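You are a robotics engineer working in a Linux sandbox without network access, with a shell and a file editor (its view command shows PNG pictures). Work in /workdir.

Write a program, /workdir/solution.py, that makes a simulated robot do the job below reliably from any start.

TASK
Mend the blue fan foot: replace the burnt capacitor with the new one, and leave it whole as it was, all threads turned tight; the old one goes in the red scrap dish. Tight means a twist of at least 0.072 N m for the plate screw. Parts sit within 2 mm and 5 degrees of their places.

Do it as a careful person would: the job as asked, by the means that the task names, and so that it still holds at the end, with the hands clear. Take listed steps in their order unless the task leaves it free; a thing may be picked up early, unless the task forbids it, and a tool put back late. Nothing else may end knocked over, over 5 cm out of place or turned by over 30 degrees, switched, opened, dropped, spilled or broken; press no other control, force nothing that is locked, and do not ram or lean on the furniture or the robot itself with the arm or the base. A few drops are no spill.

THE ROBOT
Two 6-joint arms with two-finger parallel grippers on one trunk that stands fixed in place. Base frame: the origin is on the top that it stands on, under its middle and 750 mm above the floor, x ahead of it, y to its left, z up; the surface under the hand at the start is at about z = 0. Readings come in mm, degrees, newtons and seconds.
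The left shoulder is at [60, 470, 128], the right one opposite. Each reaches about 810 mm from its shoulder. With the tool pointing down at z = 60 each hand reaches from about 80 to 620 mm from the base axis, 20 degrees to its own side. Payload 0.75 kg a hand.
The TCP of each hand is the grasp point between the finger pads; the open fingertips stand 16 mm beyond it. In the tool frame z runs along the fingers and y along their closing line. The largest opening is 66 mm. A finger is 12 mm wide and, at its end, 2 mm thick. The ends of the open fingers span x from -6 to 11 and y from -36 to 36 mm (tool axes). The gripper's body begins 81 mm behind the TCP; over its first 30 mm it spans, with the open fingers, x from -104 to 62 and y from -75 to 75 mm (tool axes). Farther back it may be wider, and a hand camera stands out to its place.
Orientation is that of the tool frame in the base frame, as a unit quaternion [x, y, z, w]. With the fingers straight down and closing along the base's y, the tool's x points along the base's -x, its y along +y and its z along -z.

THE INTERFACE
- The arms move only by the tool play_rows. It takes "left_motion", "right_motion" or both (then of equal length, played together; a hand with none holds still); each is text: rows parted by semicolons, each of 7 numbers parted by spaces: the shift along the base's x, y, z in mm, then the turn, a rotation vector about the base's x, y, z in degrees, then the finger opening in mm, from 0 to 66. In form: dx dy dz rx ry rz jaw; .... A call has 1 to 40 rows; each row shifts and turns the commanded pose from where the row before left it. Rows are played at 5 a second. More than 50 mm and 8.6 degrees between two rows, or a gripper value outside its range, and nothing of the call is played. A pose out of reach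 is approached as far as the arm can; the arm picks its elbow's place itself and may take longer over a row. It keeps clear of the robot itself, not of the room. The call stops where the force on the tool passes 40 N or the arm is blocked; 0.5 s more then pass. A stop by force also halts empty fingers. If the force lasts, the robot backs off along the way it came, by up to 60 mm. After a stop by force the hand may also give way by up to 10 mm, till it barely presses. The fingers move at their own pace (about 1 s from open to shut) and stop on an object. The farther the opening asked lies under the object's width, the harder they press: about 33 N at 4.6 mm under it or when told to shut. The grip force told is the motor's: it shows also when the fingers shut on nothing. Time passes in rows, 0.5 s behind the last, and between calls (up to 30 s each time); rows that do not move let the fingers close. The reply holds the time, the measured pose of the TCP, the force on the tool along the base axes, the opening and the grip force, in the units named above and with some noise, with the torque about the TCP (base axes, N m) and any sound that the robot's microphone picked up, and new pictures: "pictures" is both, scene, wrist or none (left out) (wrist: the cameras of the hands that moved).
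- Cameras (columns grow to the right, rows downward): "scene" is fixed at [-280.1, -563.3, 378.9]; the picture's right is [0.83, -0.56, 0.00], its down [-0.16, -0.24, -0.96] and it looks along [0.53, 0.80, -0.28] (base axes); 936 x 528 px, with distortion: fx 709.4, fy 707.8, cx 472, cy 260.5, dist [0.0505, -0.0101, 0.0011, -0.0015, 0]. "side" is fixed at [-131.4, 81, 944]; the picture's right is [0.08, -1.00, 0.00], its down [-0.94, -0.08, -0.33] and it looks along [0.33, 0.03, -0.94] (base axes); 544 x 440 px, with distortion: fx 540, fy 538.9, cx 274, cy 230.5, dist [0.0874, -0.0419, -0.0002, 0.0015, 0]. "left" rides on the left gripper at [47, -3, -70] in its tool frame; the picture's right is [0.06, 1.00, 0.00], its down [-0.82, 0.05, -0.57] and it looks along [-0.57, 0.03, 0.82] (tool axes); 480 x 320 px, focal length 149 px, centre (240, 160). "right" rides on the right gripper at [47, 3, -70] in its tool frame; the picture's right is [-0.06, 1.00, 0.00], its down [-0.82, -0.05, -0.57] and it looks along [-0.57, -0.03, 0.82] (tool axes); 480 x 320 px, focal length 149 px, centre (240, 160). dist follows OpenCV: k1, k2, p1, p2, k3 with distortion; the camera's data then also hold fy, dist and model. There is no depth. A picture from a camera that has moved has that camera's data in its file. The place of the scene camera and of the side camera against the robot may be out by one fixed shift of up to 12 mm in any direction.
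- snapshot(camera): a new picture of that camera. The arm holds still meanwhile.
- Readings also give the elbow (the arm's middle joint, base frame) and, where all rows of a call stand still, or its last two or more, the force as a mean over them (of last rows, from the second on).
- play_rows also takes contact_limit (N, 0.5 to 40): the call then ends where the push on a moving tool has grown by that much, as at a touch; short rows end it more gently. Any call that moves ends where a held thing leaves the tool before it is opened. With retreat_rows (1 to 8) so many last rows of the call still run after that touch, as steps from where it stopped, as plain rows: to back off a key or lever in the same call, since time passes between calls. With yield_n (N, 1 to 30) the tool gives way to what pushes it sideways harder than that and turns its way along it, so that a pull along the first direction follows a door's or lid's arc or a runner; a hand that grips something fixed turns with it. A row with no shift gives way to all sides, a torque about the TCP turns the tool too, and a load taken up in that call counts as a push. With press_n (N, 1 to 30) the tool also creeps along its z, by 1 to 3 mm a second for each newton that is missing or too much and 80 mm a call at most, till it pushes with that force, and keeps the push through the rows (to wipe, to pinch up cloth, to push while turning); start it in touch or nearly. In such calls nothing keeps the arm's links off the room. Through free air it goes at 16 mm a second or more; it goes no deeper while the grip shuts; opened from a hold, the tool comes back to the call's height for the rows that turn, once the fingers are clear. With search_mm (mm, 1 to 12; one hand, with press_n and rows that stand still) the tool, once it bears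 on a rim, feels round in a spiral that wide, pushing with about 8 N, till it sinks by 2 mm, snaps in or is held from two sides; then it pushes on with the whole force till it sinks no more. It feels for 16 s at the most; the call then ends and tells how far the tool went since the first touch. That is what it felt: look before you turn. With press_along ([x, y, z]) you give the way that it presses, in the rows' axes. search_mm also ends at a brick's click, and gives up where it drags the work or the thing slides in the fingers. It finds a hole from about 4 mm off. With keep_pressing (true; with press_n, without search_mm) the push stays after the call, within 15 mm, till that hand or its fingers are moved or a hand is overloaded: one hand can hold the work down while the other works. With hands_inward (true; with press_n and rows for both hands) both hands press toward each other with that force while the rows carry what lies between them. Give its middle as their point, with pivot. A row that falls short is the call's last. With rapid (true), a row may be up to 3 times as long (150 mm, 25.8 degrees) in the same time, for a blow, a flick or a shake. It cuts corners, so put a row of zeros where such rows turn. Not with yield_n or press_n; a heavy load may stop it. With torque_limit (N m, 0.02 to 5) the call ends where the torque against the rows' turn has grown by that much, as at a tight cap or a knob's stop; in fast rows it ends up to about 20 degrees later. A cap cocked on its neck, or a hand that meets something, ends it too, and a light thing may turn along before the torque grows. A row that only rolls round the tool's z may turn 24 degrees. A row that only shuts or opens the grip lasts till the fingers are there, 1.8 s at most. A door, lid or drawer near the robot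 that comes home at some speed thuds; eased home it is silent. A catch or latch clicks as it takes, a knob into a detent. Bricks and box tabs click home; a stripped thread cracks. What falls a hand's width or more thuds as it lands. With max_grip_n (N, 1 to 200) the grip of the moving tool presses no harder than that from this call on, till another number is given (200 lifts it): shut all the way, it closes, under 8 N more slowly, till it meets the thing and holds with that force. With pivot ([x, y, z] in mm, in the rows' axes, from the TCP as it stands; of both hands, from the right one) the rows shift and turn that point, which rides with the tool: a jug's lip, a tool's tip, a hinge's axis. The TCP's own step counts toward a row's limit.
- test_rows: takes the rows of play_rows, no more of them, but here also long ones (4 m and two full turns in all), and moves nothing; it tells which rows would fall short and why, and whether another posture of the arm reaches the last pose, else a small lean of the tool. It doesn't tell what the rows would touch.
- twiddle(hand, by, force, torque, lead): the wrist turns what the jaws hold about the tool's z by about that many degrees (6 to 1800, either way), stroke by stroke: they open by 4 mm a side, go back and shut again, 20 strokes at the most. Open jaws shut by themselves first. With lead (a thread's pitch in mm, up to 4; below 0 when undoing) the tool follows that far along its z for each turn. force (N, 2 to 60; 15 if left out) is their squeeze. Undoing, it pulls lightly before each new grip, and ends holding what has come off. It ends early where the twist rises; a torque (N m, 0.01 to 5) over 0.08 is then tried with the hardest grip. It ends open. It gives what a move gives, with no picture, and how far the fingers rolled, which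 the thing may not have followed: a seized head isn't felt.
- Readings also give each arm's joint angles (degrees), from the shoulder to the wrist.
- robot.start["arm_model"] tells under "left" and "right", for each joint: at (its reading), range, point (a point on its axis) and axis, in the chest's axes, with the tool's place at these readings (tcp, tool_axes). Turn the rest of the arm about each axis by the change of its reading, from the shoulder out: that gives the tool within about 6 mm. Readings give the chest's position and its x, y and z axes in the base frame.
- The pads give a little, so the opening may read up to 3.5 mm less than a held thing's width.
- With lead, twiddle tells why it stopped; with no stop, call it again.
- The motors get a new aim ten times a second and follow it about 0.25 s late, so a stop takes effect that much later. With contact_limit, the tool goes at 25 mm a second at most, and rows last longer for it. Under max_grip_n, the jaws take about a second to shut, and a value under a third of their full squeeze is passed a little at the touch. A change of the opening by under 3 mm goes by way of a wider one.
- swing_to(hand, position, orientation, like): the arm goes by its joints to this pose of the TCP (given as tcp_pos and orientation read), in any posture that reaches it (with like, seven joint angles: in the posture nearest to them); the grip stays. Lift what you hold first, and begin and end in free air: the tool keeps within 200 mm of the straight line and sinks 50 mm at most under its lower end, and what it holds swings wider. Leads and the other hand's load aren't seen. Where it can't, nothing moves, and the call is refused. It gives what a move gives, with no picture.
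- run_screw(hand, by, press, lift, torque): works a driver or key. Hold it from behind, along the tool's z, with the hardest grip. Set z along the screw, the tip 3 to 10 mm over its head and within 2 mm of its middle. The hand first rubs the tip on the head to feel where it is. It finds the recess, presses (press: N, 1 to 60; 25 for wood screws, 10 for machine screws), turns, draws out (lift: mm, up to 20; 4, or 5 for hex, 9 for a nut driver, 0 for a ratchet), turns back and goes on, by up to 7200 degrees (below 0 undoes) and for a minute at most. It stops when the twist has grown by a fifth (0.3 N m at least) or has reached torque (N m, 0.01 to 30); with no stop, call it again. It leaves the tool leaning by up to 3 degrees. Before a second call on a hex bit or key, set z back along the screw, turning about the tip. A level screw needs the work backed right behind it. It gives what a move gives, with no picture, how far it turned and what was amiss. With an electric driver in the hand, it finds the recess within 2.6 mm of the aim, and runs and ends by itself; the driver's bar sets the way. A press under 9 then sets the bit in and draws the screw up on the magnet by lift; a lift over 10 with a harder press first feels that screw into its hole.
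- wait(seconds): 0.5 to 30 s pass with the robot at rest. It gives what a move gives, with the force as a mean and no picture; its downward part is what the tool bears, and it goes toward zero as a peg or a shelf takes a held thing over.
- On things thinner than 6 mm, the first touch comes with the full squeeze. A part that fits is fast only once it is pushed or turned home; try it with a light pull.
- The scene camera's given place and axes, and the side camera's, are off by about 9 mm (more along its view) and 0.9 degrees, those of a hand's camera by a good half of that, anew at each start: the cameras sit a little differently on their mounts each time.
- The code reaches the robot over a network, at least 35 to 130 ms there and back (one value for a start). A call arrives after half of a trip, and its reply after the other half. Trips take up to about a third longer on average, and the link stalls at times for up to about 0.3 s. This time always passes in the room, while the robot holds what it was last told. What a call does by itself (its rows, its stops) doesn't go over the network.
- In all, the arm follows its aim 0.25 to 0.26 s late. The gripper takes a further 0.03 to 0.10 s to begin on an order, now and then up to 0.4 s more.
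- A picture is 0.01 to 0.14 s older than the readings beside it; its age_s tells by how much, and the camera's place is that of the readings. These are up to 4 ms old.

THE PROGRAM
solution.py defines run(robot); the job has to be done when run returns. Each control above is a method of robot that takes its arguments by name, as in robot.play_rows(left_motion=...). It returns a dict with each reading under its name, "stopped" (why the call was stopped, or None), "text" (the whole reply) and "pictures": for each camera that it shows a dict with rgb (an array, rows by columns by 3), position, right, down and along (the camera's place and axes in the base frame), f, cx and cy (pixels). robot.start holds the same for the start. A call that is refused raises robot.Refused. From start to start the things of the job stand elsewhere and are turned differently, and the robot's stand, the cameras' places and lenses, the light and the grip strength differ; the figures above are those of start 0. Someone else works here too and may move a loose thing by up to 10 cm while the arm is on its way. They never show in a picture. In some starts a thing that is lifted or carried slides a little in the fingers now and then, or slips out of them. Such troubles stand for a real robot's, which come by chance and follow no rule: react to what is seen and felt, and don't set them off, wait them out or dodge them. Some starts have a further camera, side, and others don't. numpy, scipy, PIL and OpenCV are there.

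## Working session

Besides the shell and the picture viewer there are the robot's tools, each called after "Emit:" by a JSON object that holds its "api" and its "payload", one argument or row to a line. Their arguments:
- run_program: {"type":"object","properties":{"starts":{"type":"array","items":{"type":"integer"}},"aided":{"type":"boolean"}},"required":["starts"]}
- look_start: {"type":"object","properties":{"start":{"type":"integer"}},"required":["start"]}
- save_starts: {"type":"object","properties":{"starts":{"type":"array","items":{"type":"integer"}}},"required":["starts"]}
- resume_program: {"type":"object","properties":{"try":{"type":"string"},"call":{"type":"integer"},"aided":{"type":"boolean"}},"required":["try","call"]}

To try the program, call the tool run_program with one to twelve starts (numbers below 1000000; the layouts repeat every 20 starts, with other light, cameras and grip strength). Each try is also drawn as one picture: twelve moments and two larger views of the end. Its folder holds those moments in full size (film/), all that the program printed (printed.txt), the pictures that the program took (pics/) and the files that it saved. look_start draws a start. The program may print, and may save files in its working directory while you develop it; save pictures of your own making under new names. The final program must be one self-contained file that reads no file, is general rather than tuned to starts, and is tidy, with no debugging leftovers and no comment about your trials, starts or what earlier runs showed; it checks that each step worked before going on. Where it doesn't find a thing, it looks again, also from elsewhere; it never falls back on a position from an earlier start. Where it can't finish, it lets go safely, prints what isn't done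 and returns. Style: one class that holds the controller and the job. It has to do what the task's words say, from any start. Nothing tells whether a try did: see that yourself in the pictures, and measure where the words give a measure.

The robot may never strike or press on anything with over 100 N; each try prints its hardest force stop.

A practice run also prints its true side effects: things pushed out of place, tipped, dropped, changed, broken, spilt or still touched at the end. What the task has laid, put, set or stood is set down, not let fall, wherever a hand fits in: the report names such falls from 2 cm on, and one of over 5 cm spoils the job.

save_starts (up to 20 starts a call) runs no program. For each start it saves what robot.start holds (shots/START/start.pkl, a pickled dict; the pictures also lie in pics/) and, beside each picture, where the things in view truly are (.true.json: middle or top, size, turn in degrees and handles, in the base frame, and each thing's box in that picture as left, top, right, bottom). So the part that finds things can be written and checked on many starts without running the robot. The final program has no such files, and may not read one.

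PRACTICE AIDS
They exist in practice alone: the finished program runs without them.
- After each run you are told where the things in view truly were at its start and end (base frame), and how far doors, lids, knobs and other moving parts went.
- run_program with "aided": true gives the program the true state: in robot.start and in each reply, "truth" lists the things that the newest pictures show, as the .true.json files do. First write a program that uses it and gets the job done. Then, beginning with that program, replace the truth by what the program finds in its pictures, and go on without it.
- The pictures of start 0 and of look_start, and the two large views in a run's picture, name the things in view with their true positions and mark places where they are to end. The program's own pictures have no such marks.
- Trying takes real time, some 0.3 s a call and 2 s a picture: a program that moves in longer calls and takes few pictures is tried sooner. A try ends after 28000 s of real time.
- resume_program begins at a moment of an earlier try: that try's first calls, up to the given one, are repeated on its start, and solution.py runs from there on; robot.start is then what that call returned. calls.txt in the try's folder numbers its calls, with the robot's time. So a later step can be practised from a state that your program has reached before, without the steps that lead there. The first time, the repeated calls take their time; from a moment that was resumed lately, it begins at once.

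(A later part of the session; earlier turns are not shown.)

```bash
cd /workdir && cat src/10_arm.py src/20_sight.py
```

```text
    # ------------------------------------------------------------------ the arms

    def make_arm(self, name, side):
        model = self.robot.start["arm_model"][name]
        chest = np.array(self.robot.start["chest position"], float)
        axes = np.array(model["axis"], float)
        real = np.linalg.norm(axes, axis=1) > 0.5
        tool, mount = frame(chest + model["tcp"]), frame((47.2, -2.8 * side, -70.9))
        tool[:3, :3] = Rotation.from_matrix(np.array(model["tool_axes"]).T).as_matrix()
        mount[:3, :3] = Rotation.from_euler("ZXZ", [-90 - 3.45 * side, 35.1, 180], degrees=True).as_matrix()
        arm = SimpleNamespace(
            name=name, side=side, real=real, tool=tool, mount=mount,
            axes=axes[real] / np.linalg.norm(axes[real], axis=1, keepdims=True),
            points=np.array(model["point"])[real] + chest, rest=np.array(model["at"])[real],
            limits=np.array(model["range"])[real], jaw=66.0, load=None,
            # What to add to the six joint readings, and then to the position, to reach the work frame.
            offsets=np.zeros(9), doubt=np.diag([4, 0.4, 0.4, 3, 3, 4, 60, 60, 2.0]) ** 2,
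            # How far each joint's command must lie from its angle to bear the arm's weight.
            lead=np.array([0, -0.9, -0.5, 0, 0, 0]), slack=np.zeros(6))
        self.read(arm)
        arm.command = self.forward(arm, arm.joints)[0]
        return arm

    @staticmethod
    def forward(arm, joints):
        """The tool's pose at these joint angles, and how it changes with each of them."""
        pose, axes, points = np.eye(4), [], []
        for axis, point, angle in zip(arm.axes, arm.points, joints - arm.rest):
            axes.append(pose[:3, :3] @ axis)
            points.append(place(pose, point))
            link = frame(turn=axis * angle)
            link[:3, 3] = point - link[:3, :3] @ point
            pose = pose @ link
        pose = pose @ arm.tool
        return pose, np.c_[np.radians(np.cross(axes, pose[:3, 3] - points)), axes].T

    def inverse(self, arm, goal, joints):
        """The joint angles for a pose, found from nearby ones; None if it is out of reach."""
        for _ in range(30):
            pose, jac = self.forward(arm, joints)
            miss = gap(goal, pose)
            if np.abs(miss).max() < 0.004:
                joints = wrap(joints)
                within = (joints > arm.limits[:, 0] + 1) & (joints < arm.limits[:, 1] - 1)
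                return joints if within.all() else None
            step = np.linalg.solve(jac.T @ jac + 1e-4 * np.eye(6), jac.T @ miss)
            joints = joints + step * min(1.0, 15 / np.abs(step).max())
        return None

    def read(self, arm):
        """Take over the last reply; the tool's pose refines the rounded joint readings."""
        joints = np.array(self.reply[arm.name + "_joint angles"], float)[arm.real]
        told = frame(self.reply[arm.name + "_tcp_pos"])
        told[:3, :3] = Rotation.from_quat(self.reply[arm.name + "_orientation"]).as_matrix()
        pose, jac = self.forward(arm, joints)
        arm.joints = joints + np.linalg.solve(jac.T @ jac + 2 * np.eye(6), jac.T @ gap(told, pose))
        arm.opening = self.reply[arm.name + "_opening"]
        arm.force = np.array(self.reply[arm.name + "_force"], float)
        arm.moment = np.array(self.reply[arm.name + "_moment"], float)

    def pose(self, arm, joints=None):
        """Where the tool is in the work frame, now or at these joint readings."""
        joints = arm.joints if joints is None else joints
        return frame(arm.offsets[6:]) @ self.forward(arm, joints + arm.offsets[:6])[0]

    def joints_for(self, arm, goal, near=None):
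        """The joint readings at which the tool has this pose in the work frame, or None."""
        near = arm.joints if near is None else near
        joints = self.inverse(arm, frame(-arm.offsets[6:]) @ goal, near + arm.offsets[:6])
        return None if joints is None else joints - arm.offsets[:6]

    def take(self, reply):
        self.reply = reply
        self.read(self.left)
        self.read(self.right)
        return not reply["stopped"]

    def swing(self, arm, joints):
        """Go to these joint angles. Unlike rows, this leaves the command known."""
        arm.command, like = self.forward(arm, joints + arm.lead)[0], np.zeros(len(arm.real))
        like[arm.real] = joints
        return self.take(self.robot.swing_to(
            hand=arm.name, position=arm.command[:3, 3].tolist(), like=like.tolist(),
            orientation=Rotation.from_matrix(arm.command[:3, :3]).as_quat().tolist()))

    def play(self, arm, rows, **options):
        """Play rows of (step, opening) and keep track of the command; False if the robot stopped."""
        arm.slack = np.zeros(6)
        for first in range(0, len(rows), 40):
            batch = rows[first:first + 40]
            text = "; ".join(" ".join(f"{v:.4f}" for v in (*step, jaw)) for step, jaw in batch)
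            for step, arm.jaw in batch:
                arm.command = nudge(arm.command, step)
            if not self.take(self.robot.play_rows(**{arm.name + "_motion": text}, **options)):
                arm.command = self.forward(arm, arm.joints + arm.lead)[0]
                reason = self.reply["stopped"]
                require(options or "left the tool" in reason, f"the {arm.name} arm was stopped: {reason}")
                return False
        return True

    def rows_through(self, arm, commands, jaw):
        """Rows that lead the command through these sets of joint angles."""
        rows, last = [], arm.command
        for joints in commands:
            pose = self.forward(arm, joints)[0]
            step = gap(pose, last)
            parts = int(max(np.linalg.norm(step[:3]) / 48, np.linalg.norm(step[3:]) / 8.4)) + 1
            rows += [(step / parts, jaw)] * parts
            last = pose
        return rows

    def follow(self, arm, path, jaw, learn=True):
        """Go through joint readings. Each command leads by the joint's friction, and drops that lead at the end."""
        signs, commands = np.zeros(6), []
        for last, joints in zip([arm.joints, *path], path):
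            signs = np.where(abs(joints - last) > 0.04 / len(path), np.sign(joints - last), signs)
            commands.append(joints + arm.lead + signs * JOINT_FRICTION)
        commands += [commands[-1], path[-1] + arm.lead]
        if not self.play(arm, self.rows_through(arm, commands, arm.jaw if jaw is None else jaw)):
            return False
        if learn:
            arm.lead[:3] += 0.5 * np.clip(path[-1] - arm.joints, -0.6, 0.6)[:3]
        return True

    def move(self, arm, goal, speed=30.0, jaw=None, learn=True):
        """Go straight to a pose; speed is in mm a row."""
        start, path = self.pose(arm), [arm.joints]
        way = gap(goal, start)
        for share in eased(max(np.linalg.norm(way[:3]) / speed, np.linalg.norm(way[3:]) / 7), np.abs(way).max()):
            path.append(self.joints_for(arm, nudge(start, share * way), path[-1]))
            require(path[-1] is not None, f"a pose is out of the {arm.name} arm's reach")
        return self.follow(arm, path[1:], jaw, learn)

    def travel(self, arm, goal, jaw=None):
        """Go to a pose by the joints; over the top of everything where the direct way isn't clear."""
        def direct(pose):
            end = self.joints_for(arm, pose)
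            require(end is not None, f"a pose is out of the {arm.name} arm's reach")
            way = np.linalg.norm(gap(pose, self.pose(arm))[:3])
            return [arm.joints + share * (end - arm.joints)
                    for share in eased(max(way / 35, np.abs(end - arm.joints).max() / 7), 99)]
        jaw = arm.jaw if jaw is None else jaw
        room = [self.clearance(arm, joints, max(jaw, arm.opening)) for joints in [arm.joints, *direct(goal)]]
        if min(room) > min(12, room[0] - 2, room[-1] - 2):
            return self.follow(arm, direct(goal), jaw)
        return (self.move(arm, self.overhead(arm, self.pose(arm)))
                and self.follow(arm, direct(self.overhead(arm, goal)), jaw) and self.move(arm, goal))

    def overhead(self, arm, pose):
        """The pose lifted over everything, and drawn in as far as that needs."""
        lifted = raised(pose, max(OVERHEAD_Z - pose[2, 3], 0))
        inward = (arm.points[1] + arm.offsets[6:] - pose[:3, 3]) * [0.03, 0.03, 0]
        for _ in range(10):
            joints = self.joints_for(arm, lifted)
            if joints is not None and joints[2] > 20:
                break
            lifted = frame(inward) @ lifted
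        return lifted

    def clearance(self, arm, joints, jaw):
        """How far the hand and forearm are from the foot, the screwdriver and the leaflet's side of the table."""
        tool = self.pose(arm, joints)
        fingers = FINGER + [0, jaw / 2, 0]
        points = place(tool, np.vstack([HAND, fingers, fingers * [1, -1, 1]]))
        x, y, z = points.T
        out = square_distance(points, 80, 30)
        room = [np.maximum(abs(out + 2.5) - 2.5, z - RIM_Z), 0.8 * (FRONT_X + 0.7 * z - x),
                np.max([abs(out - 8) - 8, np.minimum(abs(x), abs(y)) - 31, z - CLEAT_Z], axis=0)]
        if self.holder is not None:
            upper = self.pose(arm, np.r_[joints[:3], arm.rest[3:] - arm.offsets[3:6]]) @ np.linalg.inv(arm.tool)
            for body, radius in ((points, 20), (np.linspace(*place(upper, arm.points[[2, 4]]), 20), 55)):
                room.append(np.hypot(np.hypot(*(body - self.holder)[:, :2].T), np.maximum(body[:, 2] - 198, 0)) - radius)
        return min(part.min() for part in room)

    def settle(self, arm, goal, within=0.8, tries=10, **options):
        """Move, and correct until the readings agree with the goal; False if they never do."""
        for _ in range(tries):
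            if not self.move(arm, goal, **options):
                return False
            if np.linalg.norm(gap(goal, self.pose(arm))[:3]) < within:
                return True
        return False

    def shift(self, arm, step, rests=1):
        """One shift of the command without a turn, which keeps the wrist steady."""
        return self.play(arm, [(np.r_[step, 0, 0, 0], arm.jaw)] + [(STILL, arm.jaw)] * rests)

    def creep(self, arm, point, stride, rests=1):
        """One short step toward a point, allowing for the joints that stick."""
        wanted = np.clip((point - self.pose(arm)[:3, 3]) * [0.7, 0.7, 1], [-2, -2, -stride], [2, 2, stride])
        jac, before, slack = self.forward(arm, arm.joints)[1], arm.joints, arm.slack
        rates, step = np.linalg.inv(jac)[:, :3], np.zeros(3)
        for _ in range(60):
            pull = slack + rates @ step
            step += 0.3 * (wanted - jac[:3] @ (pull - np.clip(pull, -JOINT_FRICTION, JOINT_FRICTION)) - 0.06 * step)
        self.shift(arm, step, rests)
        moved = arm.joints - before
        slack = np.where(abs(moved) > 0.08, np.sign(moved), slack + rates @ step - moved)
        arm.slack = np.clip(slack, -JOINT_FRICTION, JOINT_FRICTION)

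    def steer(self, arm, point, stride=2.5):
        """Creep straight up or down to a point; False if something is in the way."""
        way = point[2] - self.pose(arm)[2, 3]
        for _ in range(int(abs(way) / stride) + 4):
            self.creep(arm, point, stride)
            if (point[2] - self.pose(arm)[2, 3]) * np.sign(way) < 0.6:
                return True
            if arm.force[2] * np.sign(way) < -12:
                break
        return False

    def stiffness(self, arm):
        """How many newtons the tool presses for each mm that its command lies too low."""
        return 3.4e5 / np.sum((arm.command[:2, 3] - arm.points[1, :2]) ** 2)

    def touch_down(self, arm, point, press=4.0):
        """Creep down toward a point till the tool bears on something; gives the push, or 0 if there was none."""
        self.set_jaw(arm, arm.jaw)
        forces = [arm.force[2]]
        while len(forces) < 30 and self.pose(arm)[2, 3] > point[2] + 0.6:
            self.creep(arm, point, np.clip(3 / self.stiffness(arm), 0.6, 2), rests=2)
            push = arm.force[2] - np.median(forces[:3])
            if push > press:
                return push
            forces.append(arm.force[2])
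        return 0.0

    def ease_off(self, arm, push):
        self.shift(arm, (0, 0, push / self.stiffness(arm)))

    def set_jaw(self, arm, jaw, **options):
        return self.play(arm, [(STILL, jaw)] * 2, **options)

    # ------------------------------------------------------------------ sight

    def picture(self, arm):
        """A picture of the hand's camera, with the fingers masked and the colours balanced."""
        shot = self.robot.snapshot(camera=arm.name)["pictures"][arm.name]
        rgb = shot["rgb"].astype(np.float32)
        view = SimpleNamespace(f=shot["f"], centre=np.array([shot["cx"], shot["cy"]]) - 0.5, opening=arm.opening,
                               light=rgb @ np.float32([0.299, 0.587, 0.114]), camera=self.pose(arm) @ arm.mount)
        fingers = np.zeros(view.light.shape, np.uint8)
        for side in (-1, 1):
            outline = project(view, arm.mount, (FINGER_OUTLINE + [0, arm.opening / 2, 0]) * [1, side, 1])
            cv2.fillPoly(fingers, [np.round(outline).astype(np.int32)], 1)
        view.free = np.pad(1 - cv2.dilate(fingers, np.ones((5, 5)))[3:-3, 3:-3], 3).astype(np.float32)
        core = cv2.erode(fingers, np.ones((9, 9))) > 0
        black = rgb[core & (view.light <= np.percentile(view.light[core], 70))].mean(0)
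        colours = cv2.blur(rgb, (3, 3))[(view.free > 0) & (rgb.max(2) < 248)]
        ranked = colours[np.argsort(colours.sum(1))]
        white = np.median(ranked[int(0.8 * len(ranked)):int(0.97 * len(ranked))], axis=0)
        view.colour = cv2.GaussianBlur(np.maximum((rgb - black) / np.maximum(white - black, 10) * 125 + 25, 0),
                                       (0, 0), 0.7)
        red, _, blue = cv2.split(view.colour)
        view.blue = np.clip(((blue - red) / (blue + red + 80) - 0.09) / 0.08, 0, 1) * view.free
        return view

    @staticmethod
    def finger_edges(opening):
        points, tangents = [], []
        counts = (20, 4, 30, 8, 10, 8) if opening > 40 else (20, 4, 30)
        for side in (-1, 1):
            for (first, last), count in zip(FINGER_EDGES, counts):
                margin = 0.25 if count == 4 else 0.1
                shares = np.linspace(margin, 1 - margin, count)[:, None]
                points.append((first + shares * (last - first) + [0, opening / 2, 0]) * [1, side, 1])
                tangents += [-side * (last - first) * [1, side, 1] / np.linalg.norm(last - first)] * count
        return np.vstack(points), np.array(tangents)

    def fit_mount(self, arm, views):
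        """How the camera sits on the hand, from the edges of the fingers; and the share of edges that agree."""
        grid = np.arange(-21, 21.1, 1.5)
        shifts = np.stack(np.meshgrid(grid, grid, grid), -1).reshape(-1, 3)
        shifts = shifts[np.linalg.norm(shifts @ arm.mount[:3, :3] / [3, 3, 6], axis=1) < 4.5]
        edges, score = [(view, *self.finger_edges(view.opening)) for view in views], 0
        for view, points, tangents in edges:
            normals = 3 * edge_pixels(view, arm.mount, points, tangents)[1]
            pixels, image = project(view, arm.mount, points - shifts[:, None]), np.log(view.light + 15)
            score = score + np.clip(sample(image, pixels + normals) - sample(image, pixels - normals), -0.5, 0.5).sum(1)
        x = np.r_[shifts[np.argmax(score)], 0, 0, 0]
        for reach in (6, 4, 3, 2, 2):
            seen = []
            for view, points, tangents in edges:
                pixels, normals = edge_pixels(view, nudge(arm.mount, x), points, tangents)
                found, slope = find_edges(view.light, pixels, normals, reach)
                seen.append(np.c_[points, found, normals][slope > 4])
            points, found, normals = np.split(np.vstack(seen), [3, 5], axis=1)
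            x, misses, _ = robust_step(
                lambda s: ((project(views[0], nudge(arm.mount, s), points) - found) * normals).sum(1) * 6 / reach,
                x, np.diag(np.array([4, 4, 6, 0.2, 0.2, 0.2]) ** -2.0))
        return nudge(arm.mount, x), np.sum(abs(misses) < 1.5) / sum(len(e[1]) for e in edges)

    @staticmethod
    def find_foot(view):
        """Search a whole picture for the blue rim; gives the camera's rough pose in the work frame."""
        cell, half = 3.0, 34
        x, y = np.mgrid[-half:half + 1, -half:half + 1] * cell
        kernels = {}
        for yaw in range(-16, 17, 4):
            local = abs(place(frame(turn=(0, 0, -yaw)), np.stack([x, y, 0 * x], -1))[..., :2]) - 50
            depth = np.linalg.norm(np.maximum(local, 0), axis=2) + np.minimum(local.max(2), 0) - 27.5
            ring, inside, outside = np.exp(-0.5 * (depth / 3) ** 2), abs(depth + 16) < 8, abs(depth - 18) < 7
            kernels[yaw] = np.float32(ring / ring.sum() - 0.5 * inside / inside.sum() - 0.5 * outside / outside.sum())
        x, y = np.mgrid[-30:420:cell, -330:380:cell]
        table, best = np.stack([x, y, np.full(x.shape, RIM_Z)], -1), (-np.inf, None)
        for rise, roll, pitch in np.mgrid[-10:11:10, -9:10:3, -9:10:3].reshape(3, -1).T:
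            camera = nudge(view.camera, np.array([0, 0, rise, roll, pitch, 0.0]))
            pixels = project(view, camera, table).astype(np.float32)
            plan = cv2.remap(view.blue, pixels[..., 0], pixels[..., 1], cv2.INTER_LINEAR)
            for yaw, kernel in kernels.items():
                _, score, _, (j, i) = cv2.minMaxLoc(cv2.matchTemplate(plan, kernel, cv2.TM_CCORR))
                if score > best[0]:
                    foot = frame(table[i + half, j + half] * [1, 1, 0], (0, 0, yaw))
                    best = score, np.linalg.inv(foot) @ camera
        return best[1]

    @staticmethod
    def fit_rim(view, camera, prior):
        """Fit the camera's pose to the rim. Gives the step to it, its information and the share of edges that agree."""
        outer, outward = rounded_square(80, 30, RIM_Z)
        tangents, middle, x = np.cross([0, 0, 1], outward), outer - 2.5 * outward, np.zeros(6)
        for reach in (14, 8, 4):
            guess, steps = nudge(camera, x), np.arange(-reach - 5, reach + 5.1, 0.5)
            blue = sample(view.blue, project(view, guess, middle[:, None] + steps[:, None] * outward[:, None]))
            ridge = (blue[:, 8:-12] + blue[:, 12:-8] - blue[:, :-20] - blue[:, 20:]) / 2
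            found, normals = edge_pixels(view, guess, middle + steps[10 + ridge.argmax(1), None] * outward, tangents)
            good = (ridge.max(1) > 0.25) & (sample(view.free, found) > 0.99)
            x = robust_step(lambda s: ((project(view, nudge(camera, s), middle) - found) * normals).sum(1)[good]
                            * 4 / reach, x, prior)[0]
        points, off_rim = np.vstack([outer, outer - 5 * outward]), np.vstack([outward, -outward])
        tangents, is_outer = np.vstack([tangents, tangents]), np.arange(len(points)) < len(outer)
        for reach in (2.5, 1.5, 1.5):
            guess = nudge(camera, x)
            pixels, normals = edge_pixels(view, guess, points, tangents)
            width = ((project(view, guess, points - 2.5 * off_rim) - pixels) * normals).sum(1, keepdims=True)
            normals *= np.sign(width)
            width = np.minimum(abs(width), 2.5)
            darker = sample(view.light, pixels + width * normals) < sample(view.light, pixels - 1.5 * normals)
            normals[darker & is_outer] *= -1
            found, slope = find_edges(view.light, pixels, normals, reach)
            visible = sample(view.free, pixels) > 0.99
            good = visible & (slope > 3)
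            weight = (np.clip(slope / 15, 0.3, 1) * np.clip(width[:, 0] / 2, 0.3, 1))[good] * 5 / reach
            x, misses, information = robust_step(
                lambda s: ((project(view, nudge(camera, s), points) - found) * normals).sum(1)[good] * weight, x, prior)
        return x, information, np.sum(abs(misses / weight) < 0.75) / max(visible.sum(), 120)

    @staticmethod
    def fit_bosses(view, camera, prior):
        """Like fit_rim, for the open foot: by the four screw bosses and the rim's outer edge."""
        radius = np.hypot(*np.mgrid[-20:21, -20:21] * 0.5)
        hole, ring, outside = radius < 2.2, abs(radius - 4.8) < 1.4, abs(radius - 9) < 1
        kernel = np.float32(ring / ring.sum() - 0.6 * hole / hole.sum() - 0.4 * outside / outside.sum())
        bosses, spots, x = [], [], np.zeros(6)
        for boss in SCREWS + [0, 0, BOSS_Z]:
            plan, places = top_view(view, view.light, boss, 18, 0.5, BOSS_Z)
            _, score, _, (j, i) = cv2.minMaxLoc(cv2.matchTemplate(plan, kernel, cv2.TM_CCOEFF_NORMED))
            spot = places[i + 20, j + 20]
            if score > 0.4 and sample(view.free, project(view, camera, circle(6, spot))).min() > 0.5:
                bosses.append(boss)
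                spots.append(project(view, camera, spot))
        if len(bosses) < 2:
            return x, prior, 0.0
        x = robust_step(lambda s: (project(view, nudge(camera, s), bosses) - spots).ravel() / 2, x, prior / 4)[0]
        points, outward = rounded_square(80, 30, RIM_Z)
        points = np.vstack([points] + [circle(size, boss, 12) for boss in bosses for size in (2.6, 6.8)])
        tangents = np.cross([0, 0, 1], np.vstack([outward] + [circle(1, 0, 12)] * 2 * len(bosses)))
        for reach in (2.5, 1.5, 1.5):
            pixels, normals = edge_pixels(view, nudge(camera, x), points, tangents)
            found, slope = find_edges(view.colour, pixels, normals, reach)
            visible = sample(view.free, pixels) > 0.99
            good = visible & (slope > 3)
            weight = np.clip(slope / 15, 0.3, 1)[good] * 5 / reach
            x, misses, information = robust_step(
                lambda s: ((project(view, nudge(camera, s), points) - found) * normals).sum(1)[good] * weight, x, prior)
        return x, information, np.sum(abs(misses / weight) < 0.75) / max(visible.sum(), 120)

    def unsettle(self, shift=1.0, turn=0.6):
        """Note that the foot may have shifted and turned by about this much."""
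        for arm in (self.left, self.right):
            swivel = np.zeros(9)
            swivel[0], swivel[6:] = 1, np.radians(np.cross(arm.axes[0], arm.points[0] + arm.offsets[6:]))
            arm.doubt += turn ** 2 * np.outer(swivel, swivel) + np.diag([0] * 6 + [shift, shift, 0]) ** 2

    def look(self, arm):
        """Take a picture and correct the arm's offsets by the foot in it; view.agreed tells how well it fitted."""
        view = self.picture(arm)
        tool = self.pose(arm)
        arm.doubt += np.diag([0.02, 0.01, 0.01, 0.02, 0.02, 0.05, 0.3, 0.3, 0.05]) ** 2
        lever = np.eye(6)
        lever[:3, 3:] = np.radians(np.cross(np.eye(3), view.camera[:3, 3] - tool[:3, 3])).T
        slopes = lever @ np.c_[self.forward(arm, arm.joints + arm.offsets[:6])[1], np.eye(6)[:, :3]]
        expected = slopes @ arm.doubt @ slopes.T + np.diag(POSE_SCATTER ** 2)
        fit = self.fit_rim if self.plate is None else self.fit_bosses
        step, information, view.agreed = fit(view, view.camera, np.linalg.inv(expected + np.eye(6)))
        view.surprise = np.linalg.solve(lever, step)
        if view.agreed > 0.6:
            gain = arm.doubt @ slopes.T @ np.linalg.inv(expected + 6 * np.linalg.inv(information))
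            arm.offsets += gain @ step
            arm.doubt -= gain @ slopes @ arm.doubt
            view.camera = self.pose(arm) @ arm.mount
        return view
```

```bash
cd /workdir && cat src/30_setup.py src/40_screws.py src/60_capacitor.py src/90_tail.py devwrap.py mk.sh e.py; cat lib.py 2>/dev/null || cat tmp/lib.py
```

```text
    # ------------------------------------------------------------------ getting ready

    def park(self, arm):
        """Draw the hand up and back to its own side."""
        here = self.pose(arm)
        shoulder = arm.points[1] + arm.offsets[6:]
        out = here[:3, 3] - shoulder
        out = out * [1, 1, 0] * min(1.0, 440 / np.linalg.norm(out[:2]))
        here[:3, 3] = (shoulder + out) * [1, 1, 0] + [0, 0, 275]
        self.move(arm, here, 40)
        self.move(arm, upright((shoulder[0] + 130, shoulder[1] - 130 * arm.side, 275), -60 * arm.side), 40)

    def calibrate(self, arm):
        """Learn how the camera sits on the hand, and then where the foot is."""
        yaw = -90 * arm.side
        self.swing(arm, arm.joints)
        self.move(arm, upright((170, 60 * arm.side, 265), yaw), 40, jaw=30)
        views = [self.picture(arm)]
        self.move(arm, upright((175, 0, 200), yaw), 40, jaw=66)
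        views.append(self.picture(arm))
        arm.mount, agreed = self.fit_mount(arm, views)
        view = self.picture(arm)
        camera = self.find_foot(view)
        step, _, found = self.fit_rim(view, camera, np.diag(np.array([10, 10, 10, 3, 3, 3]) ** -2.0))
        tool = nudge(camera, step) @ np.linalg.inv(arm.mount)
        arm.offsets[6:8] = gap(tool, self.pose(arm))[:2]
        for _ in range(3):
            slopes = np.c_[self.forward(arm, arm.joints + arm.offsets[:6])[1], np.eye(6)[:, :3]]
            noise = np.diag([2, 2, 2, 0.5, 0.5, 0.5]) ** 2
            arm.offsets += arm.doubt @ slopes.T @ np.linalg.solve(slopes @ arm.doubt @ slopes.T + noise, gap(tool, self.pose(arm)))
        for spot, turn in (((0, 20 * arm.side, 140), 0), ((0, 20 * arm.side, 130), 80), ((40, 40 * arm.side, 125), 0), ((0, 15 * arm.side, 110), 0)):
            self.move(arm, upright(spot, yaw + turn * arm.side))
            self.look(arm)

    # ------------------------------------------------------------------ the screws

    def roll_rows(self, arm, angle, jaw, pace=22.0):
        """Rows that only roll the wrist; above zero is the way that tightens."""
        count = int(abs(angle) / pace) + 1
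        return [(np.r_[0, 0, 0, arm.command[:3, 2] * angle / count], jaw)] * count


    # ------------------------------------------------------------------ the capacitors

    def plan_grip(self, pose, goals, arms):
        """The arm, grip, opening and goal that move a capacitor from its pose to one of the goals with most room."""
        def room(arm, tool, jaw):
            postures = [self.joints_for(arm, raised(tool, height)) for height in (0, 70)]
            if any(joints is None or joints[2] < 25 or abs(joints[5]) > 168 for joints in postures):
                return -np.inf
            return min(self.clearance(arm, postures[0], jaw), self.clearance(arm, postures[1], 66), 12,
                       postures[1][2] / 4)
        best = 0, None
        for tilt, turn in product((0, -15, 15, -30, 30, -45, 45), (0, 180, 90, 270)):
            grip = frame((0, 0, 3), (0, 0, turn)) @ frame(turn=(0, 180 + tilt, 0)) @ frame((-PAD_X, 0, 2 - TIP))
            jaw, merit = (52, 7 - abs(tilt) / 12) if turn % 180 else (30, 10 - abs(tilt) / 12)
            for arm, goal in product(arms, goals):
                if merit + 12 > best[0]:
                    least = min(room(arm, pose @ grip, jaw), room(arm, goal @ grip, jaw - 8))
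                    if least > 1 and merit + least > best[0]:
                        best = merit + least, (arm, grip, jaw, goal)
        require(best[1], "no hand gets at the capacitor")
        return best[1]

def run(robot):
    FanFootRepair(robot).run()

# ---- development wrapper
import pickle, copy, time, os, traceback
def dbg(*a):
    with open('dbg.txt','a') as f: print(*a,file=f)
np.set_printoptions(precision=2, suppress=True, linewidth=200, floatmode='fixed')
class Proxy:
    def __init__(s, robot):
        s.r=robot; s.start=robot.start; s.Refused=robot.Refused; s.log=[robot.start]; s.job=None; s.n=0; s.truth=robot.start.get('truth',[])
    def __getattr__(s, name):
        f=getattr(s.r,name)
        def call(**k):
            if s.job is not None: s.log[-1]['state']=s.job.state()
            rep=f(**k); s.n+=1
            rec=dict(rep); rec['call']=(name,k); rec['n']=s.n; s.log.append(rec)
            if rep.get('truth'): s.truth=rep['truth']
            ex=[l for l in rep['text'].split('\n') if not l.startswith(('left_','right_','chest','t:','left joints','right joints','taken','stops so far'))]
            if ex: dbg('  !',s.n,name,ex)
            return rep
        return call
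class Dev(FanFootRepair):
    def __init__(s, robot, resume=None):
        p=Proxy(robot); super().__init__(p); p.job=s
        if resume:
            for name,n in resume:
                L=pickle.load(open(f'/workdir/runs/{name}/log.pkl','rb')); r=[r for r in L if r.get('n')==n][0]
                if abs([q['t'] for q in L if 't' in q and q.get('n',0)<=n][-1]-robot.start['t'])<3: break
            old=pickle.loads(r['state'])
            for k in ('left','right'): getattr(s,k).__dict__.update(old.pop(k).__dict__)
            s.__dict__.update(old); p.n=n; p.log[0]['n']=n
    def state(s): return pickle.dumps({k:v for k,v in s.__dict__.items() if k not in('robot','reply')})
    def save(s):
        s.robot.log[-1]['state']=s.state(); pickle.dump(s.robot.log,open('log.pkl','wb'))
    def show(s,arm,tag=''):
        P=s.pose(arm)
        dbg('#%d'%s.robot.n,tag,'t',s.reply['t'],P[:3,3],Rotation.from_matrix((P@frame(turn=(0,180,0)))[:3,:3]).as_euler('zxy',degrees=True),'F',arm.force,'Mz',arm.moment[2],'o',arm.opening)
    def true(s,*n): return ' | '.join('%s %d %d %d y%d t%d'%(t['name'][:7],*t['centre'],t.get('yaw') or 0,t.get('tilt') or 0) for t in s.robot.truth if any(k in t['name'] for k in n) and 'centre' in t)
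    def snap(s,a,*n): s.robot.snapshot(camera=a if isinstance(a,str) else a.name); n and dbg('   ',s.true(*n))
    def look(s,arm,*a,**k):
        v=super().look(arm,*a,**k); dbg('#%d'%s.robot.n,'look',arm.name,'%.2f'%v.agreed,v.surprise); return v
    def move(s,arm,goal,*a,**k):
        r=super().move(arm,goal,*a,**k)
        with open('moves.txt','a') as f: print('#%d'%s.robot.n,arm.name,goal[:3,3],gap(s.pose(arm),goal),arm.lead[:3],arm.force,file=f)
        return r
def run(robot):
    d=Dev(robot,globals().get('RESUME'))
    try: main(d)
    finally: d.save()
#!/bin/bash
# mk.sh [experiment file]: build solution.py
cd /workdir
cat src/*.py > core.py
if [ -n "$1" ]; then cat core.py devwrap.py $1 > solution.py; else cp core.py solution.py; fi
python3 -m py_compile solution.py; date
RESUME=[('019_start40',117)]
G=upright((0,0,18),-90)@frame((-3.3,0,0))
def take(d,a,P):
    d.move(a,frame((0,0,12))@P@G,jaw=34); require(d.steer(a,(P@G)[:3,3]),'blocked'); d.set_jaw(a,0); d.show(a,'grip'); require(a.opening>10,'missed')
    a.load=np.linalg.inv(G)
def held(d,a):
    v=d.picture(a); P,ag=fit_body(v,v.colour,d.pose(a)@a.load,PLATE,(0.1,5,5,3,1.5,1),(10,6,4,2.5,1.5))
    a.load=np.linalg.inv(d.pose(a))@P; dbg('   held %.2f'%ag,gap(G@a.load,np.eye(4)),gap(P,np.eye(4))); dbg('     ',d.true('plate','blue fan'))
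def main(d):
    d.park(d.right)
    a=d.left
    d.move(a,upright((0,60,200),-90),jaw=66); d.move(a,upright((0,20,120),-90)); d.unsettle(); d.look(a); d.look(a)
    seat=frame((0,0,51))
    take(d,a,seat); d.steer(a,d.pose(a)[:3,3]+[0,0,18],3); held(d,a); d.plate=1
    R=frame((-95,225,16))
    d.move(a,frame((0,0,55))@R@G,25); d.move(a,frame((0,0,18))@R@G,15); d.steer(a,(R@G)[:3,3]+[0,0,3]); d.show(a,'low')
    push=d.touch_down(a,(R@G)[:3,3]-[0,0,8]); d.show(a,'touch %.1f'%push); d.ease_off(a,push); d.show(a,'eased'); d.set_jaw(a,22); d.snap(a,'plate')
    d.move(a,frame((0,0,25))@R@G,10); d.move(a,frame((0,20,70))@R@G,jaw=66)
    v=d.picture(a); R,ag=fit_body(v,v.colour,R,PLATE[:2],(5,5,3,2,2,3),(10,6,4,2.5,1.5)); dbg(ag,gap(R,np.eye(4)),d.true('plate'))
    d.move(a,upright((0,20,120),-90)); d.unsettle(); d.look(a); d.look(a)
    d.move(a,frame((0,20,70))@R@G); take(d,a,R); d.steer(a,d.pose(a)[:3,3]+[0,0,8]); d.move(a,frame((0,0,60))@R@G,15); held(d,a)
    d.move(a,frame((0,0,22))@seat@np.linalg.inv(a.load),25); held(d,a)
    for dx,dy in ((0,0),(1,0),(0,-1.5),(-2,0),(0,2.5),(3,0),(0,-3.5)):
        T=frame((dx,dy,0))@seat@np.linalg.inv(a.load)
        d.move(a,frame((0,0,20))@T,10)
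        d.steer(a,T[:3,3]+[0,0,6],2.5); d.show(a,'low %s %s'%(dx,dy)); d.snap(a,'plate','blue fan')
        push=d.touch_down(a,T[:3,3]-[0,0,5],3); dbg('touch',push,gap(d.pose(a),T)); held(d,a)
        if abs(dx)+abs(dy)<2.2:
          for r in (3,4.5,6):
            if gap(d.pose(a),T)[2]<1: break
            pts=[np.zeros(6)]+[np.r_[r*np.cos(t),r*np.sin(t),0,0,0,0.8*np.sin(1.5*t)] for t in np.arange(16)*np.pi/4]+[np.zeros(6)]
            d.play(a,[(s,0) for s in np.diff(pts,axis=0)]); d.show(a,'wiggle %s'%r); dbg('    ',gap(d.pose(a),T)); d.snap(a,'plate','blue fan')
        d.steer(a,d.pose(a)[:3,3]+[0,0,16],3); d.snap(a,'plate')
import pickle,sys,numpy as np,glob,os
sys.path.insert(0,'/workdir')
from core import *
np.set_printoptions(precision=2, suppress=True, linewidth=220, floatmode='fixed')
class Fake:
    def __init__(s,start): s.start=start
    def snapshot(s,camera): return s.rep
def views(run,hand=None,sel=None):
    """yield (n, job, arm, view, rec) for each hand picture of a run"""
    L=pickle.load(open(f'/workdir/runs/{run}/log.pkl','rb'))
    F=Fake(L[0]); j=FanFootRepair(F)
    for r in L[1:]:
        for nm in ('left','right'):
            if nm in r.get('pictures',{}) and hand in (None,nm) and 'state' in r and (sel is None or r['n'] in sel):
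                j.__dict__.update(pickle.loads(r['state'])); F.rep=r; a=getattr(j,nm)
                v=j.picture(a); v.rgb=r['pictures'][nm]['rgb']
                yield r['n'],j,a,v,r
def crop(v,c,w,h,sc,pts=(),txt='',img=None):
    x0,y0=int(c[0])-w//2,int(c[1])-h//2
    im=v.rgb[...,::-1] if img is None else np.clip(img,0,255).astype(np.uint8)
    if im.ndim==2: im=np.dstack([im]*3)
    im=cv2.copyMakeBorder(im,300,300,300,300,0)[y0+300:y0+300+h,x0+300:x0+300+w]
    im=cv2.resize(im,None,fx=sc,fy=sc,interpolation=cv2.INTER_CUBIC)
    for k,P in enumerate(pts):
        for p in np.reshape(P,(-1,2)):
            cv2.circle(im,tuple(np.int32(np.clip(((p-[x0,y0])+.5)*sc*16,-1e6,1e6))),18,[(0,255,0),(0,0,255),(255,255,0),(255,0,255)][k%4],-1,cv2.LINE_AA,4)
    cv2.putText(im,str(txt),(2,12),0,.42,(0,255,255))
    return im
def sheet(ims,cols,out='/workdir/tmp/m.png'):
    ims=list(ims)
    while len(ims)%cols: ims.append(0*ims[0])
    cv2.imwrite(out,np.vstack([np.hstack(ims[i:i+cols]) for i in range(0,len(ims),cols)]))

def plan(v,cam,c,half,res,z,img=None):
    """top view: image right = -y, up = +x"""
    x,y=np.mgrid[half:-half:-res,half:-half:-res]
    px=project(v,cam,np.stack([x+c[0],y+c[1],np.full(x.shape,float(z))],-1)).astype(np.float32)
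    im=np.ascontiguousarray(v.rgb[...,::-1]) if img is None else np.clip(img,0,255).astype(np.uint8)
    im=cv2.remap(im,px[...,0],px[...,1],cv2.INTER_CUBIC)
    return im if im.ndim==3 else np.dstack([im]*3)
def mark(im,c,half,res,pts,col=(0,255,0)):
    for p in np.reshape(pts,(-1,np.shape(pts)[-1])):
        cv2.circle(im,(int((half-(p[1]-c[1]))/res*16),int((half-(p[0]-c[0]))/res*16)),14,col,-1,cv2.LINE_AA,4)
    return im
def circ(c,r,n=24):
    a=np.arange(n)*2*np.pi/n
    return np.array(c,float)+r*np.c_[np.cos(a),np.sin(a),0*a][:,:len(c)]
def state(run,n):
    L=pickle.load(open(f'/workdir/runs/{run}/log.pkl','rb'))
    return SimpleNamespace(**pickle.loads([r for r in L if r.get('n')==n][0]['state']))
def trace(run,hand,n0,n1):
    L=pickle.load(open(f'/workdir/runs/{run}/log.pkl','rb')); j=FanFootRepair(Fake(L[0]))
    for r in L[1:]:
        if n0<=r['n']<=n1 and 't' in r and 'state' in r:
            yield r,j,pickle.loads(r['state'])[hand]
def sil(v,P,parts): return project(v,v.camera,place(P,silhouette(v,P,parts)[0]))
def pr(P): return np.r_[P[:3,3],Rotation.from_matrix(P[:3,:3]).as_euler('xyz',degrees=True)]
def tr(r,*n): return ' | '.join('%s %d %d %d y%d t%d'%(t['name'][:7],*t['centre'],t.get('yaw') or 0,t.get('tilt') or 0) for t in r.get('truth',[]) if any(k in t['name'] for k in n) and 'centre' in t)
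```

```bash
cd /workdir && cat tmp/e19.py; echo ------; sed -n '/^def run(robot):/,$p' runs/023_start40/solution.py | tail -n 60; ls runs; ls shots/0 shots/0/pics
```

```text
Z=np.zeros(6)
def screws(d): return [t[1:] for t in d.true('plate screw')]
def snap(d,a): d.robot.snapshot(camera=a.name)
def at_screw(d,a,sx,sy,yaw):
    g=lambda z,yaw: upright((sx,sy,z),yaw)@frame((-1.5,0,0))
    d.move(a,g(90,-60*a.side),jaw=20); d.move(a,g(80,yaw)); d.settle(a,g(71,yaw),1.0)
    d.move(a,g(65.5,yaw),learn=False); d.show(a,'down')
def stroke(d,a,n,ang=200,**k):
    d.play(a,([(Z,0)]+d.roll_rows(a,-ang,0,23.5)+[(Z,16)]+d.roll_rows(a,ang,16,23.5))*n,**k)
def pick_driver(d,a,O):
    T=[t for t in d.robot.start['truth'] if 'driver' in t['name']][0]
    c=np.array(T['centre'])-O; h=np.array(T['handles'][0])-O; u=(h-c)/np.linalg.norm(h-c)
    p=c+u*(148-c[2])/u[2]; dbg('driver',c,h,p)
    d.move(a,upright((20,-80,265),60),jaw=66); d.move(a,upright((p[0],p[1],265),60)); snap(d,a)
    d.move(a,upright((p[0],p[1],235),60)); snap(d,a)
    d.settle(a,upright(p,60),1.0,4); snap(d,a); d.set_jaw(a,0); d.show(a,'grip'); snap(d,a); d.robot.snapshot(camera='scene')
    L=d.pose(a)[2,3]-10
    d.move(a,upright((p[0],p[1],250),60)); snap(d,a); d.robot.snapshot(camera='scene'); d.show(a,'up')
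    d.move(a,upright((20,-60,235),60)); v=d.look(a); d.robot.snapshot(camera='scene')
    T=[t for t in d.robot.truth if 'driver' in t['name']][0]; dbg(T)
    c=np.array(T['centre'])-O; h=np.array(T['handles'][0])-O
    I=np.linalg.inv(d.pose(a)); c=place(I,c); h=place(I,h); dbg('in tool',c,h,L)
    return L
def main(d):
    S=int(os.getcwd().split('start')[-1]); a=d.right
    O=np.array([t for t in d.robot.start['truth'] if 'bottom plate' in t['name']][0]['centre'])*[1,1,0]
    if S in (0,7):
        d.calibrate(a); d.L=pick_driver(d,a,O)
    if S==20:
        d.calibrate(a); at_screw(d,a,55,-55,-40)
        for g in (10,14,18,22,26,200):
            stroke(d,a,1,46,max_grip_n=g,pictures='wrist'); dbg(g,screws(d))
        d.set_jaw(a,0); dbg(d.reply['right_gripper_force']); d.set_jaw(a,30)
        d.move(a,upright((55,-55,100),-40)); d.move(a,upright((0,0,90),90)); d.move(a,upright((0,0,68),90)); d.set_jaw(a,0,pictures='wrist'); d.show(a,'rib')
        for y in (-10,-20,-40,-65,-40,0):
            d.move(a,upright((0,y,68),90),8,learn=False); d.show(a,'drag'); snap(d,a); dbg(d.true('tray','fan foot','driver'))
        d.set_jaw(a,40); d.move(a,upright((0,0,120),90))
    if S==40:
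        d.park(d.right); d.calibrate(d.left)
        for a in (d.left,d.right):
            if a is d.right: d.park(d.left); d.calibrate(a)
            for sx in (55,-55):
                yaw=-100-20*a.side
                at_screw(d,a,sx,55*a.side,yaw)
                for k in range(6): stroke(d,a,2); d.play(a,[(np.array([0,0,.7,0,0,0]),16)])
                snap(d,a); d.show(a,'undone'); dbg(screws(d))
                d.move(a,upright((sx,55*a.side,95),yaw))
        d.move(a,upright((0,0,110),0),jaw=40); d.move(a,upright((0,0,110),90)); d.look(a)
------
            for name,n in resume:
                L=pickle.load(open(f'/workdir/runs/{name}/log.pkl','rb')); r=[r for r in L if r.get('n')==n][0]
                if abs(r['t']-robot.start['t'])<3 or len(resume)==1: break
            old=pickle.loads(r['state'])
            for k in ('left','right'): getattr(s,k).__dict__.update(old.pop(k).__dict__)
            s.__dict__.update(old); p.n=n; p.log[0]['n']=n
    def state(s): return pickle.dumps({k:v for k,v in s.__dict__.items() if k not in('robot','reply')})
    def save(s):
        s.robot.log[-1]['state']=s.state(); pickle.dump(s.robot.log,open('log.pkl','wb'))
    def show(s,arm,tag=''):
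        P=s.pose(arm)
        dbg('#%d'%s.robot.n,tag,'t',s.reply['t'],P[:3,3],Rotation.from_matrix((P@frame(turn=(0,180,0)))[:3,:3]).as_euler('zxy',degrees=True),'F',arm.force,'Mz',arm.moment[2],'o',arm.opening)
    def true(s,*n): return ' | '.join('%s %d %d %d y%d t%d'%(t['name'][:7],*t['centre'],t.get('yaw') or 0,t.get('tilt') or 0) for t in s.robot.truth if any(k in t['name'] for k in n) and 'centre' in t)
    def snap(s,a,*n): s.robot.snapshot(camera=a if isinstance(a,str) else a.name); n and dbg('   ',s.true(*n))
    def look(s,arm,*a,**k):
        v=super().look(arm,*a,**k); dbg('#%d'%s.robot.n,'look',arm.name,'%.2f'%v.agreed,v.surprise); return v
    def move(s,arm,goal,*a,**k):
        r=super().move(arm,goal,*a,**k)
        with open('moves.txt','a') as f: print('#%d'%s.robot.n,arm.name,goal[:3,3],gap(s.pose(arm),goal),arm.lead[:3],arm.force,file=f)
        return r
def run(robot):
    d=Dev(robot,globals().get('RESUME'))
    try: main(d)
    finally: d.save()
RESUME=[('022_start40',141),('022_start40',191)]
Z=np.zeros(6)
def main(d):
    a=d.left; b=d.right
    if d.robot.n==191:
        d.swing(a,a.joints); a.offsets=pickle.loads([r for r in pickle.load(open('/workdir/runs/022_start40/log.pkl','rb')) if r.get('n')==141][0]['state'])['left'].offsets
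        d.move(a,upright((0,20,120),-90)); a.doubt[6,6]+=9; a.doubt[7,7]+=9; d.look(a); d.look(a)
        for sx,yaws in ((55,(-34,-124)),(-55,(-79,11))):
            for yaw in yaws:
                g=lambda z: upright((sx,55,z),yaw)@frame((-3,0,0))
                d.move(a,g(85),jaw=36); d.settle(a,g(69),1.0,5); d.snap(a,'screw')
                d.play(a,[(Z,j) for j in (30,26,22,18,14,10,10)]); d.show(a,'10'); d.snap(a,'screw')
                d.set_jaw(a,6.5); d.show(a,'6.5'); d.snap(a,'screw'); d.set_jaw(a,36); d.snap(a,'screw'); d.move(a,g(85))
        g=lambda x,y,z: upright((x,y,z),-90)@frame((-3.3,0,0))
        d.move(a,g(0,20,120),jaw=66); d.look(a)
        d.move(a,g(0,0,80),jaw=36); d.settle(a,g(0,0,67.5),1.0,6); d.set_jaw(a,0,pictures='wrist'); d.show(a,'grip'); P=d.pose(a)
        for z in (6,12,20):
            d.move(a,frame((0,0,z))@P,3); d.show(a,'up'); d.snap(a,'plate')
        for k,(dx,dy) in enumerate(((0,0),(1,0),(0,1.5),(-2,0),(0,0))):
            d.settle(a,frame((dx,dy,11))@P,0.6,8); d.show(a,'hover %s %s'%(dx,dy))
            d.move(a,frame((dx,dy,-3))@P,2,learn=False); d.show(a,'down'); d.snap(a,'plate','blue')
            d.move(a,frame((dx,dy,16))@P,3,learn=False); d.snap(a,'plate')
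        return
    O=np.array([185,29,0])
    h=lambda z: frame((-77.5,-45,z),(25,0,0))@upright((0,0,0),90)@frame((-3.3,0,0))
    g=lambda x,y,z: frame((x,y,z),(-30,0,0))@upright((0,0,0),-90)@frame((-3.3,0,-10))
    d.move(a,g(0,130,150),jaw=36)
    d.move(b,upright((-30,-150,250),90),jaw=30); d.move(b,upright((-20,-20,130),90)); d.snap(b); d.move(b,h(85)); d.move(b,h(45),10); d.set_jaw(b,0,pictures='wrist'); d.show(b,'pinch')
    d.move(b,h(40),learn=False); d.show(b,'press')
    d.move(a,g(0,10,80)); d.show(a,'over'); d.move(a,g(0,0,60)); d.settle(a,g(0,0,38.5),1.0,4); d.set_jaw(a,0,pictures='both'); d.show(a,'grip')
    for z in (44,50,56,64,80):
        d.move(a,g(0,0,z),4,learn=False); d.show(a,'pull'); d.show(b); d.snap(a,'burnt','blue fan')
    d.move(a,g(70,186,90)); d.snap(a); d.move(b,h(45),learn=False); d.set_jaw(b,30); d.move(b,h(100))
    d.move(a,g(70,186,45)); d.move(a,g(70,186,29),4,learn=False); d.show(a,'dish'); d.set_jaw(a,30); d.move(a,g(70,186,100)); d.snap(a,'burnt','dish'); d.park(a)
    d.move(b,upright((0,-20,120),90),jaw=66); d.snap(b,'blue fan'); d.move(b,upright((0,30,70),90)); d.snap(b); d.move(b,upright((0,30,70),0)); d.snap(b)
    d.move(b,upright((-40,-100,130),90)); d.move(b,upright((-44,-193,130),90)); d.snap(b,'new')
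002_start1
003_start0
004_start0
004_start1
004_start18
004_start4
005_start0
005_start3
005_start4
005_start7
006_start0
007_start0
008_start0
009_start0
009_start4
009_start8
010_start0
010_start4
011_start0
012_start0
013_start0
014_start0
015_start0
016_start0
017_start0
018_start0
019_start0
019_start20
019_start40
019_start7
020_start0
020_start20
020_start40
021_start40
022_start40
023_start40
024_start40
025_start40
026_start40
027_start40
shots/0:
pics
start.pkl

shots/0/pics:
000_left.json
000_left.png
000_left.true.json
000_right.json
000_right.png
000_right.true.json
000_scene.json
000_scene.png
000_scene.true.json
000_side.json
000_side.png
000_side.true.json
```

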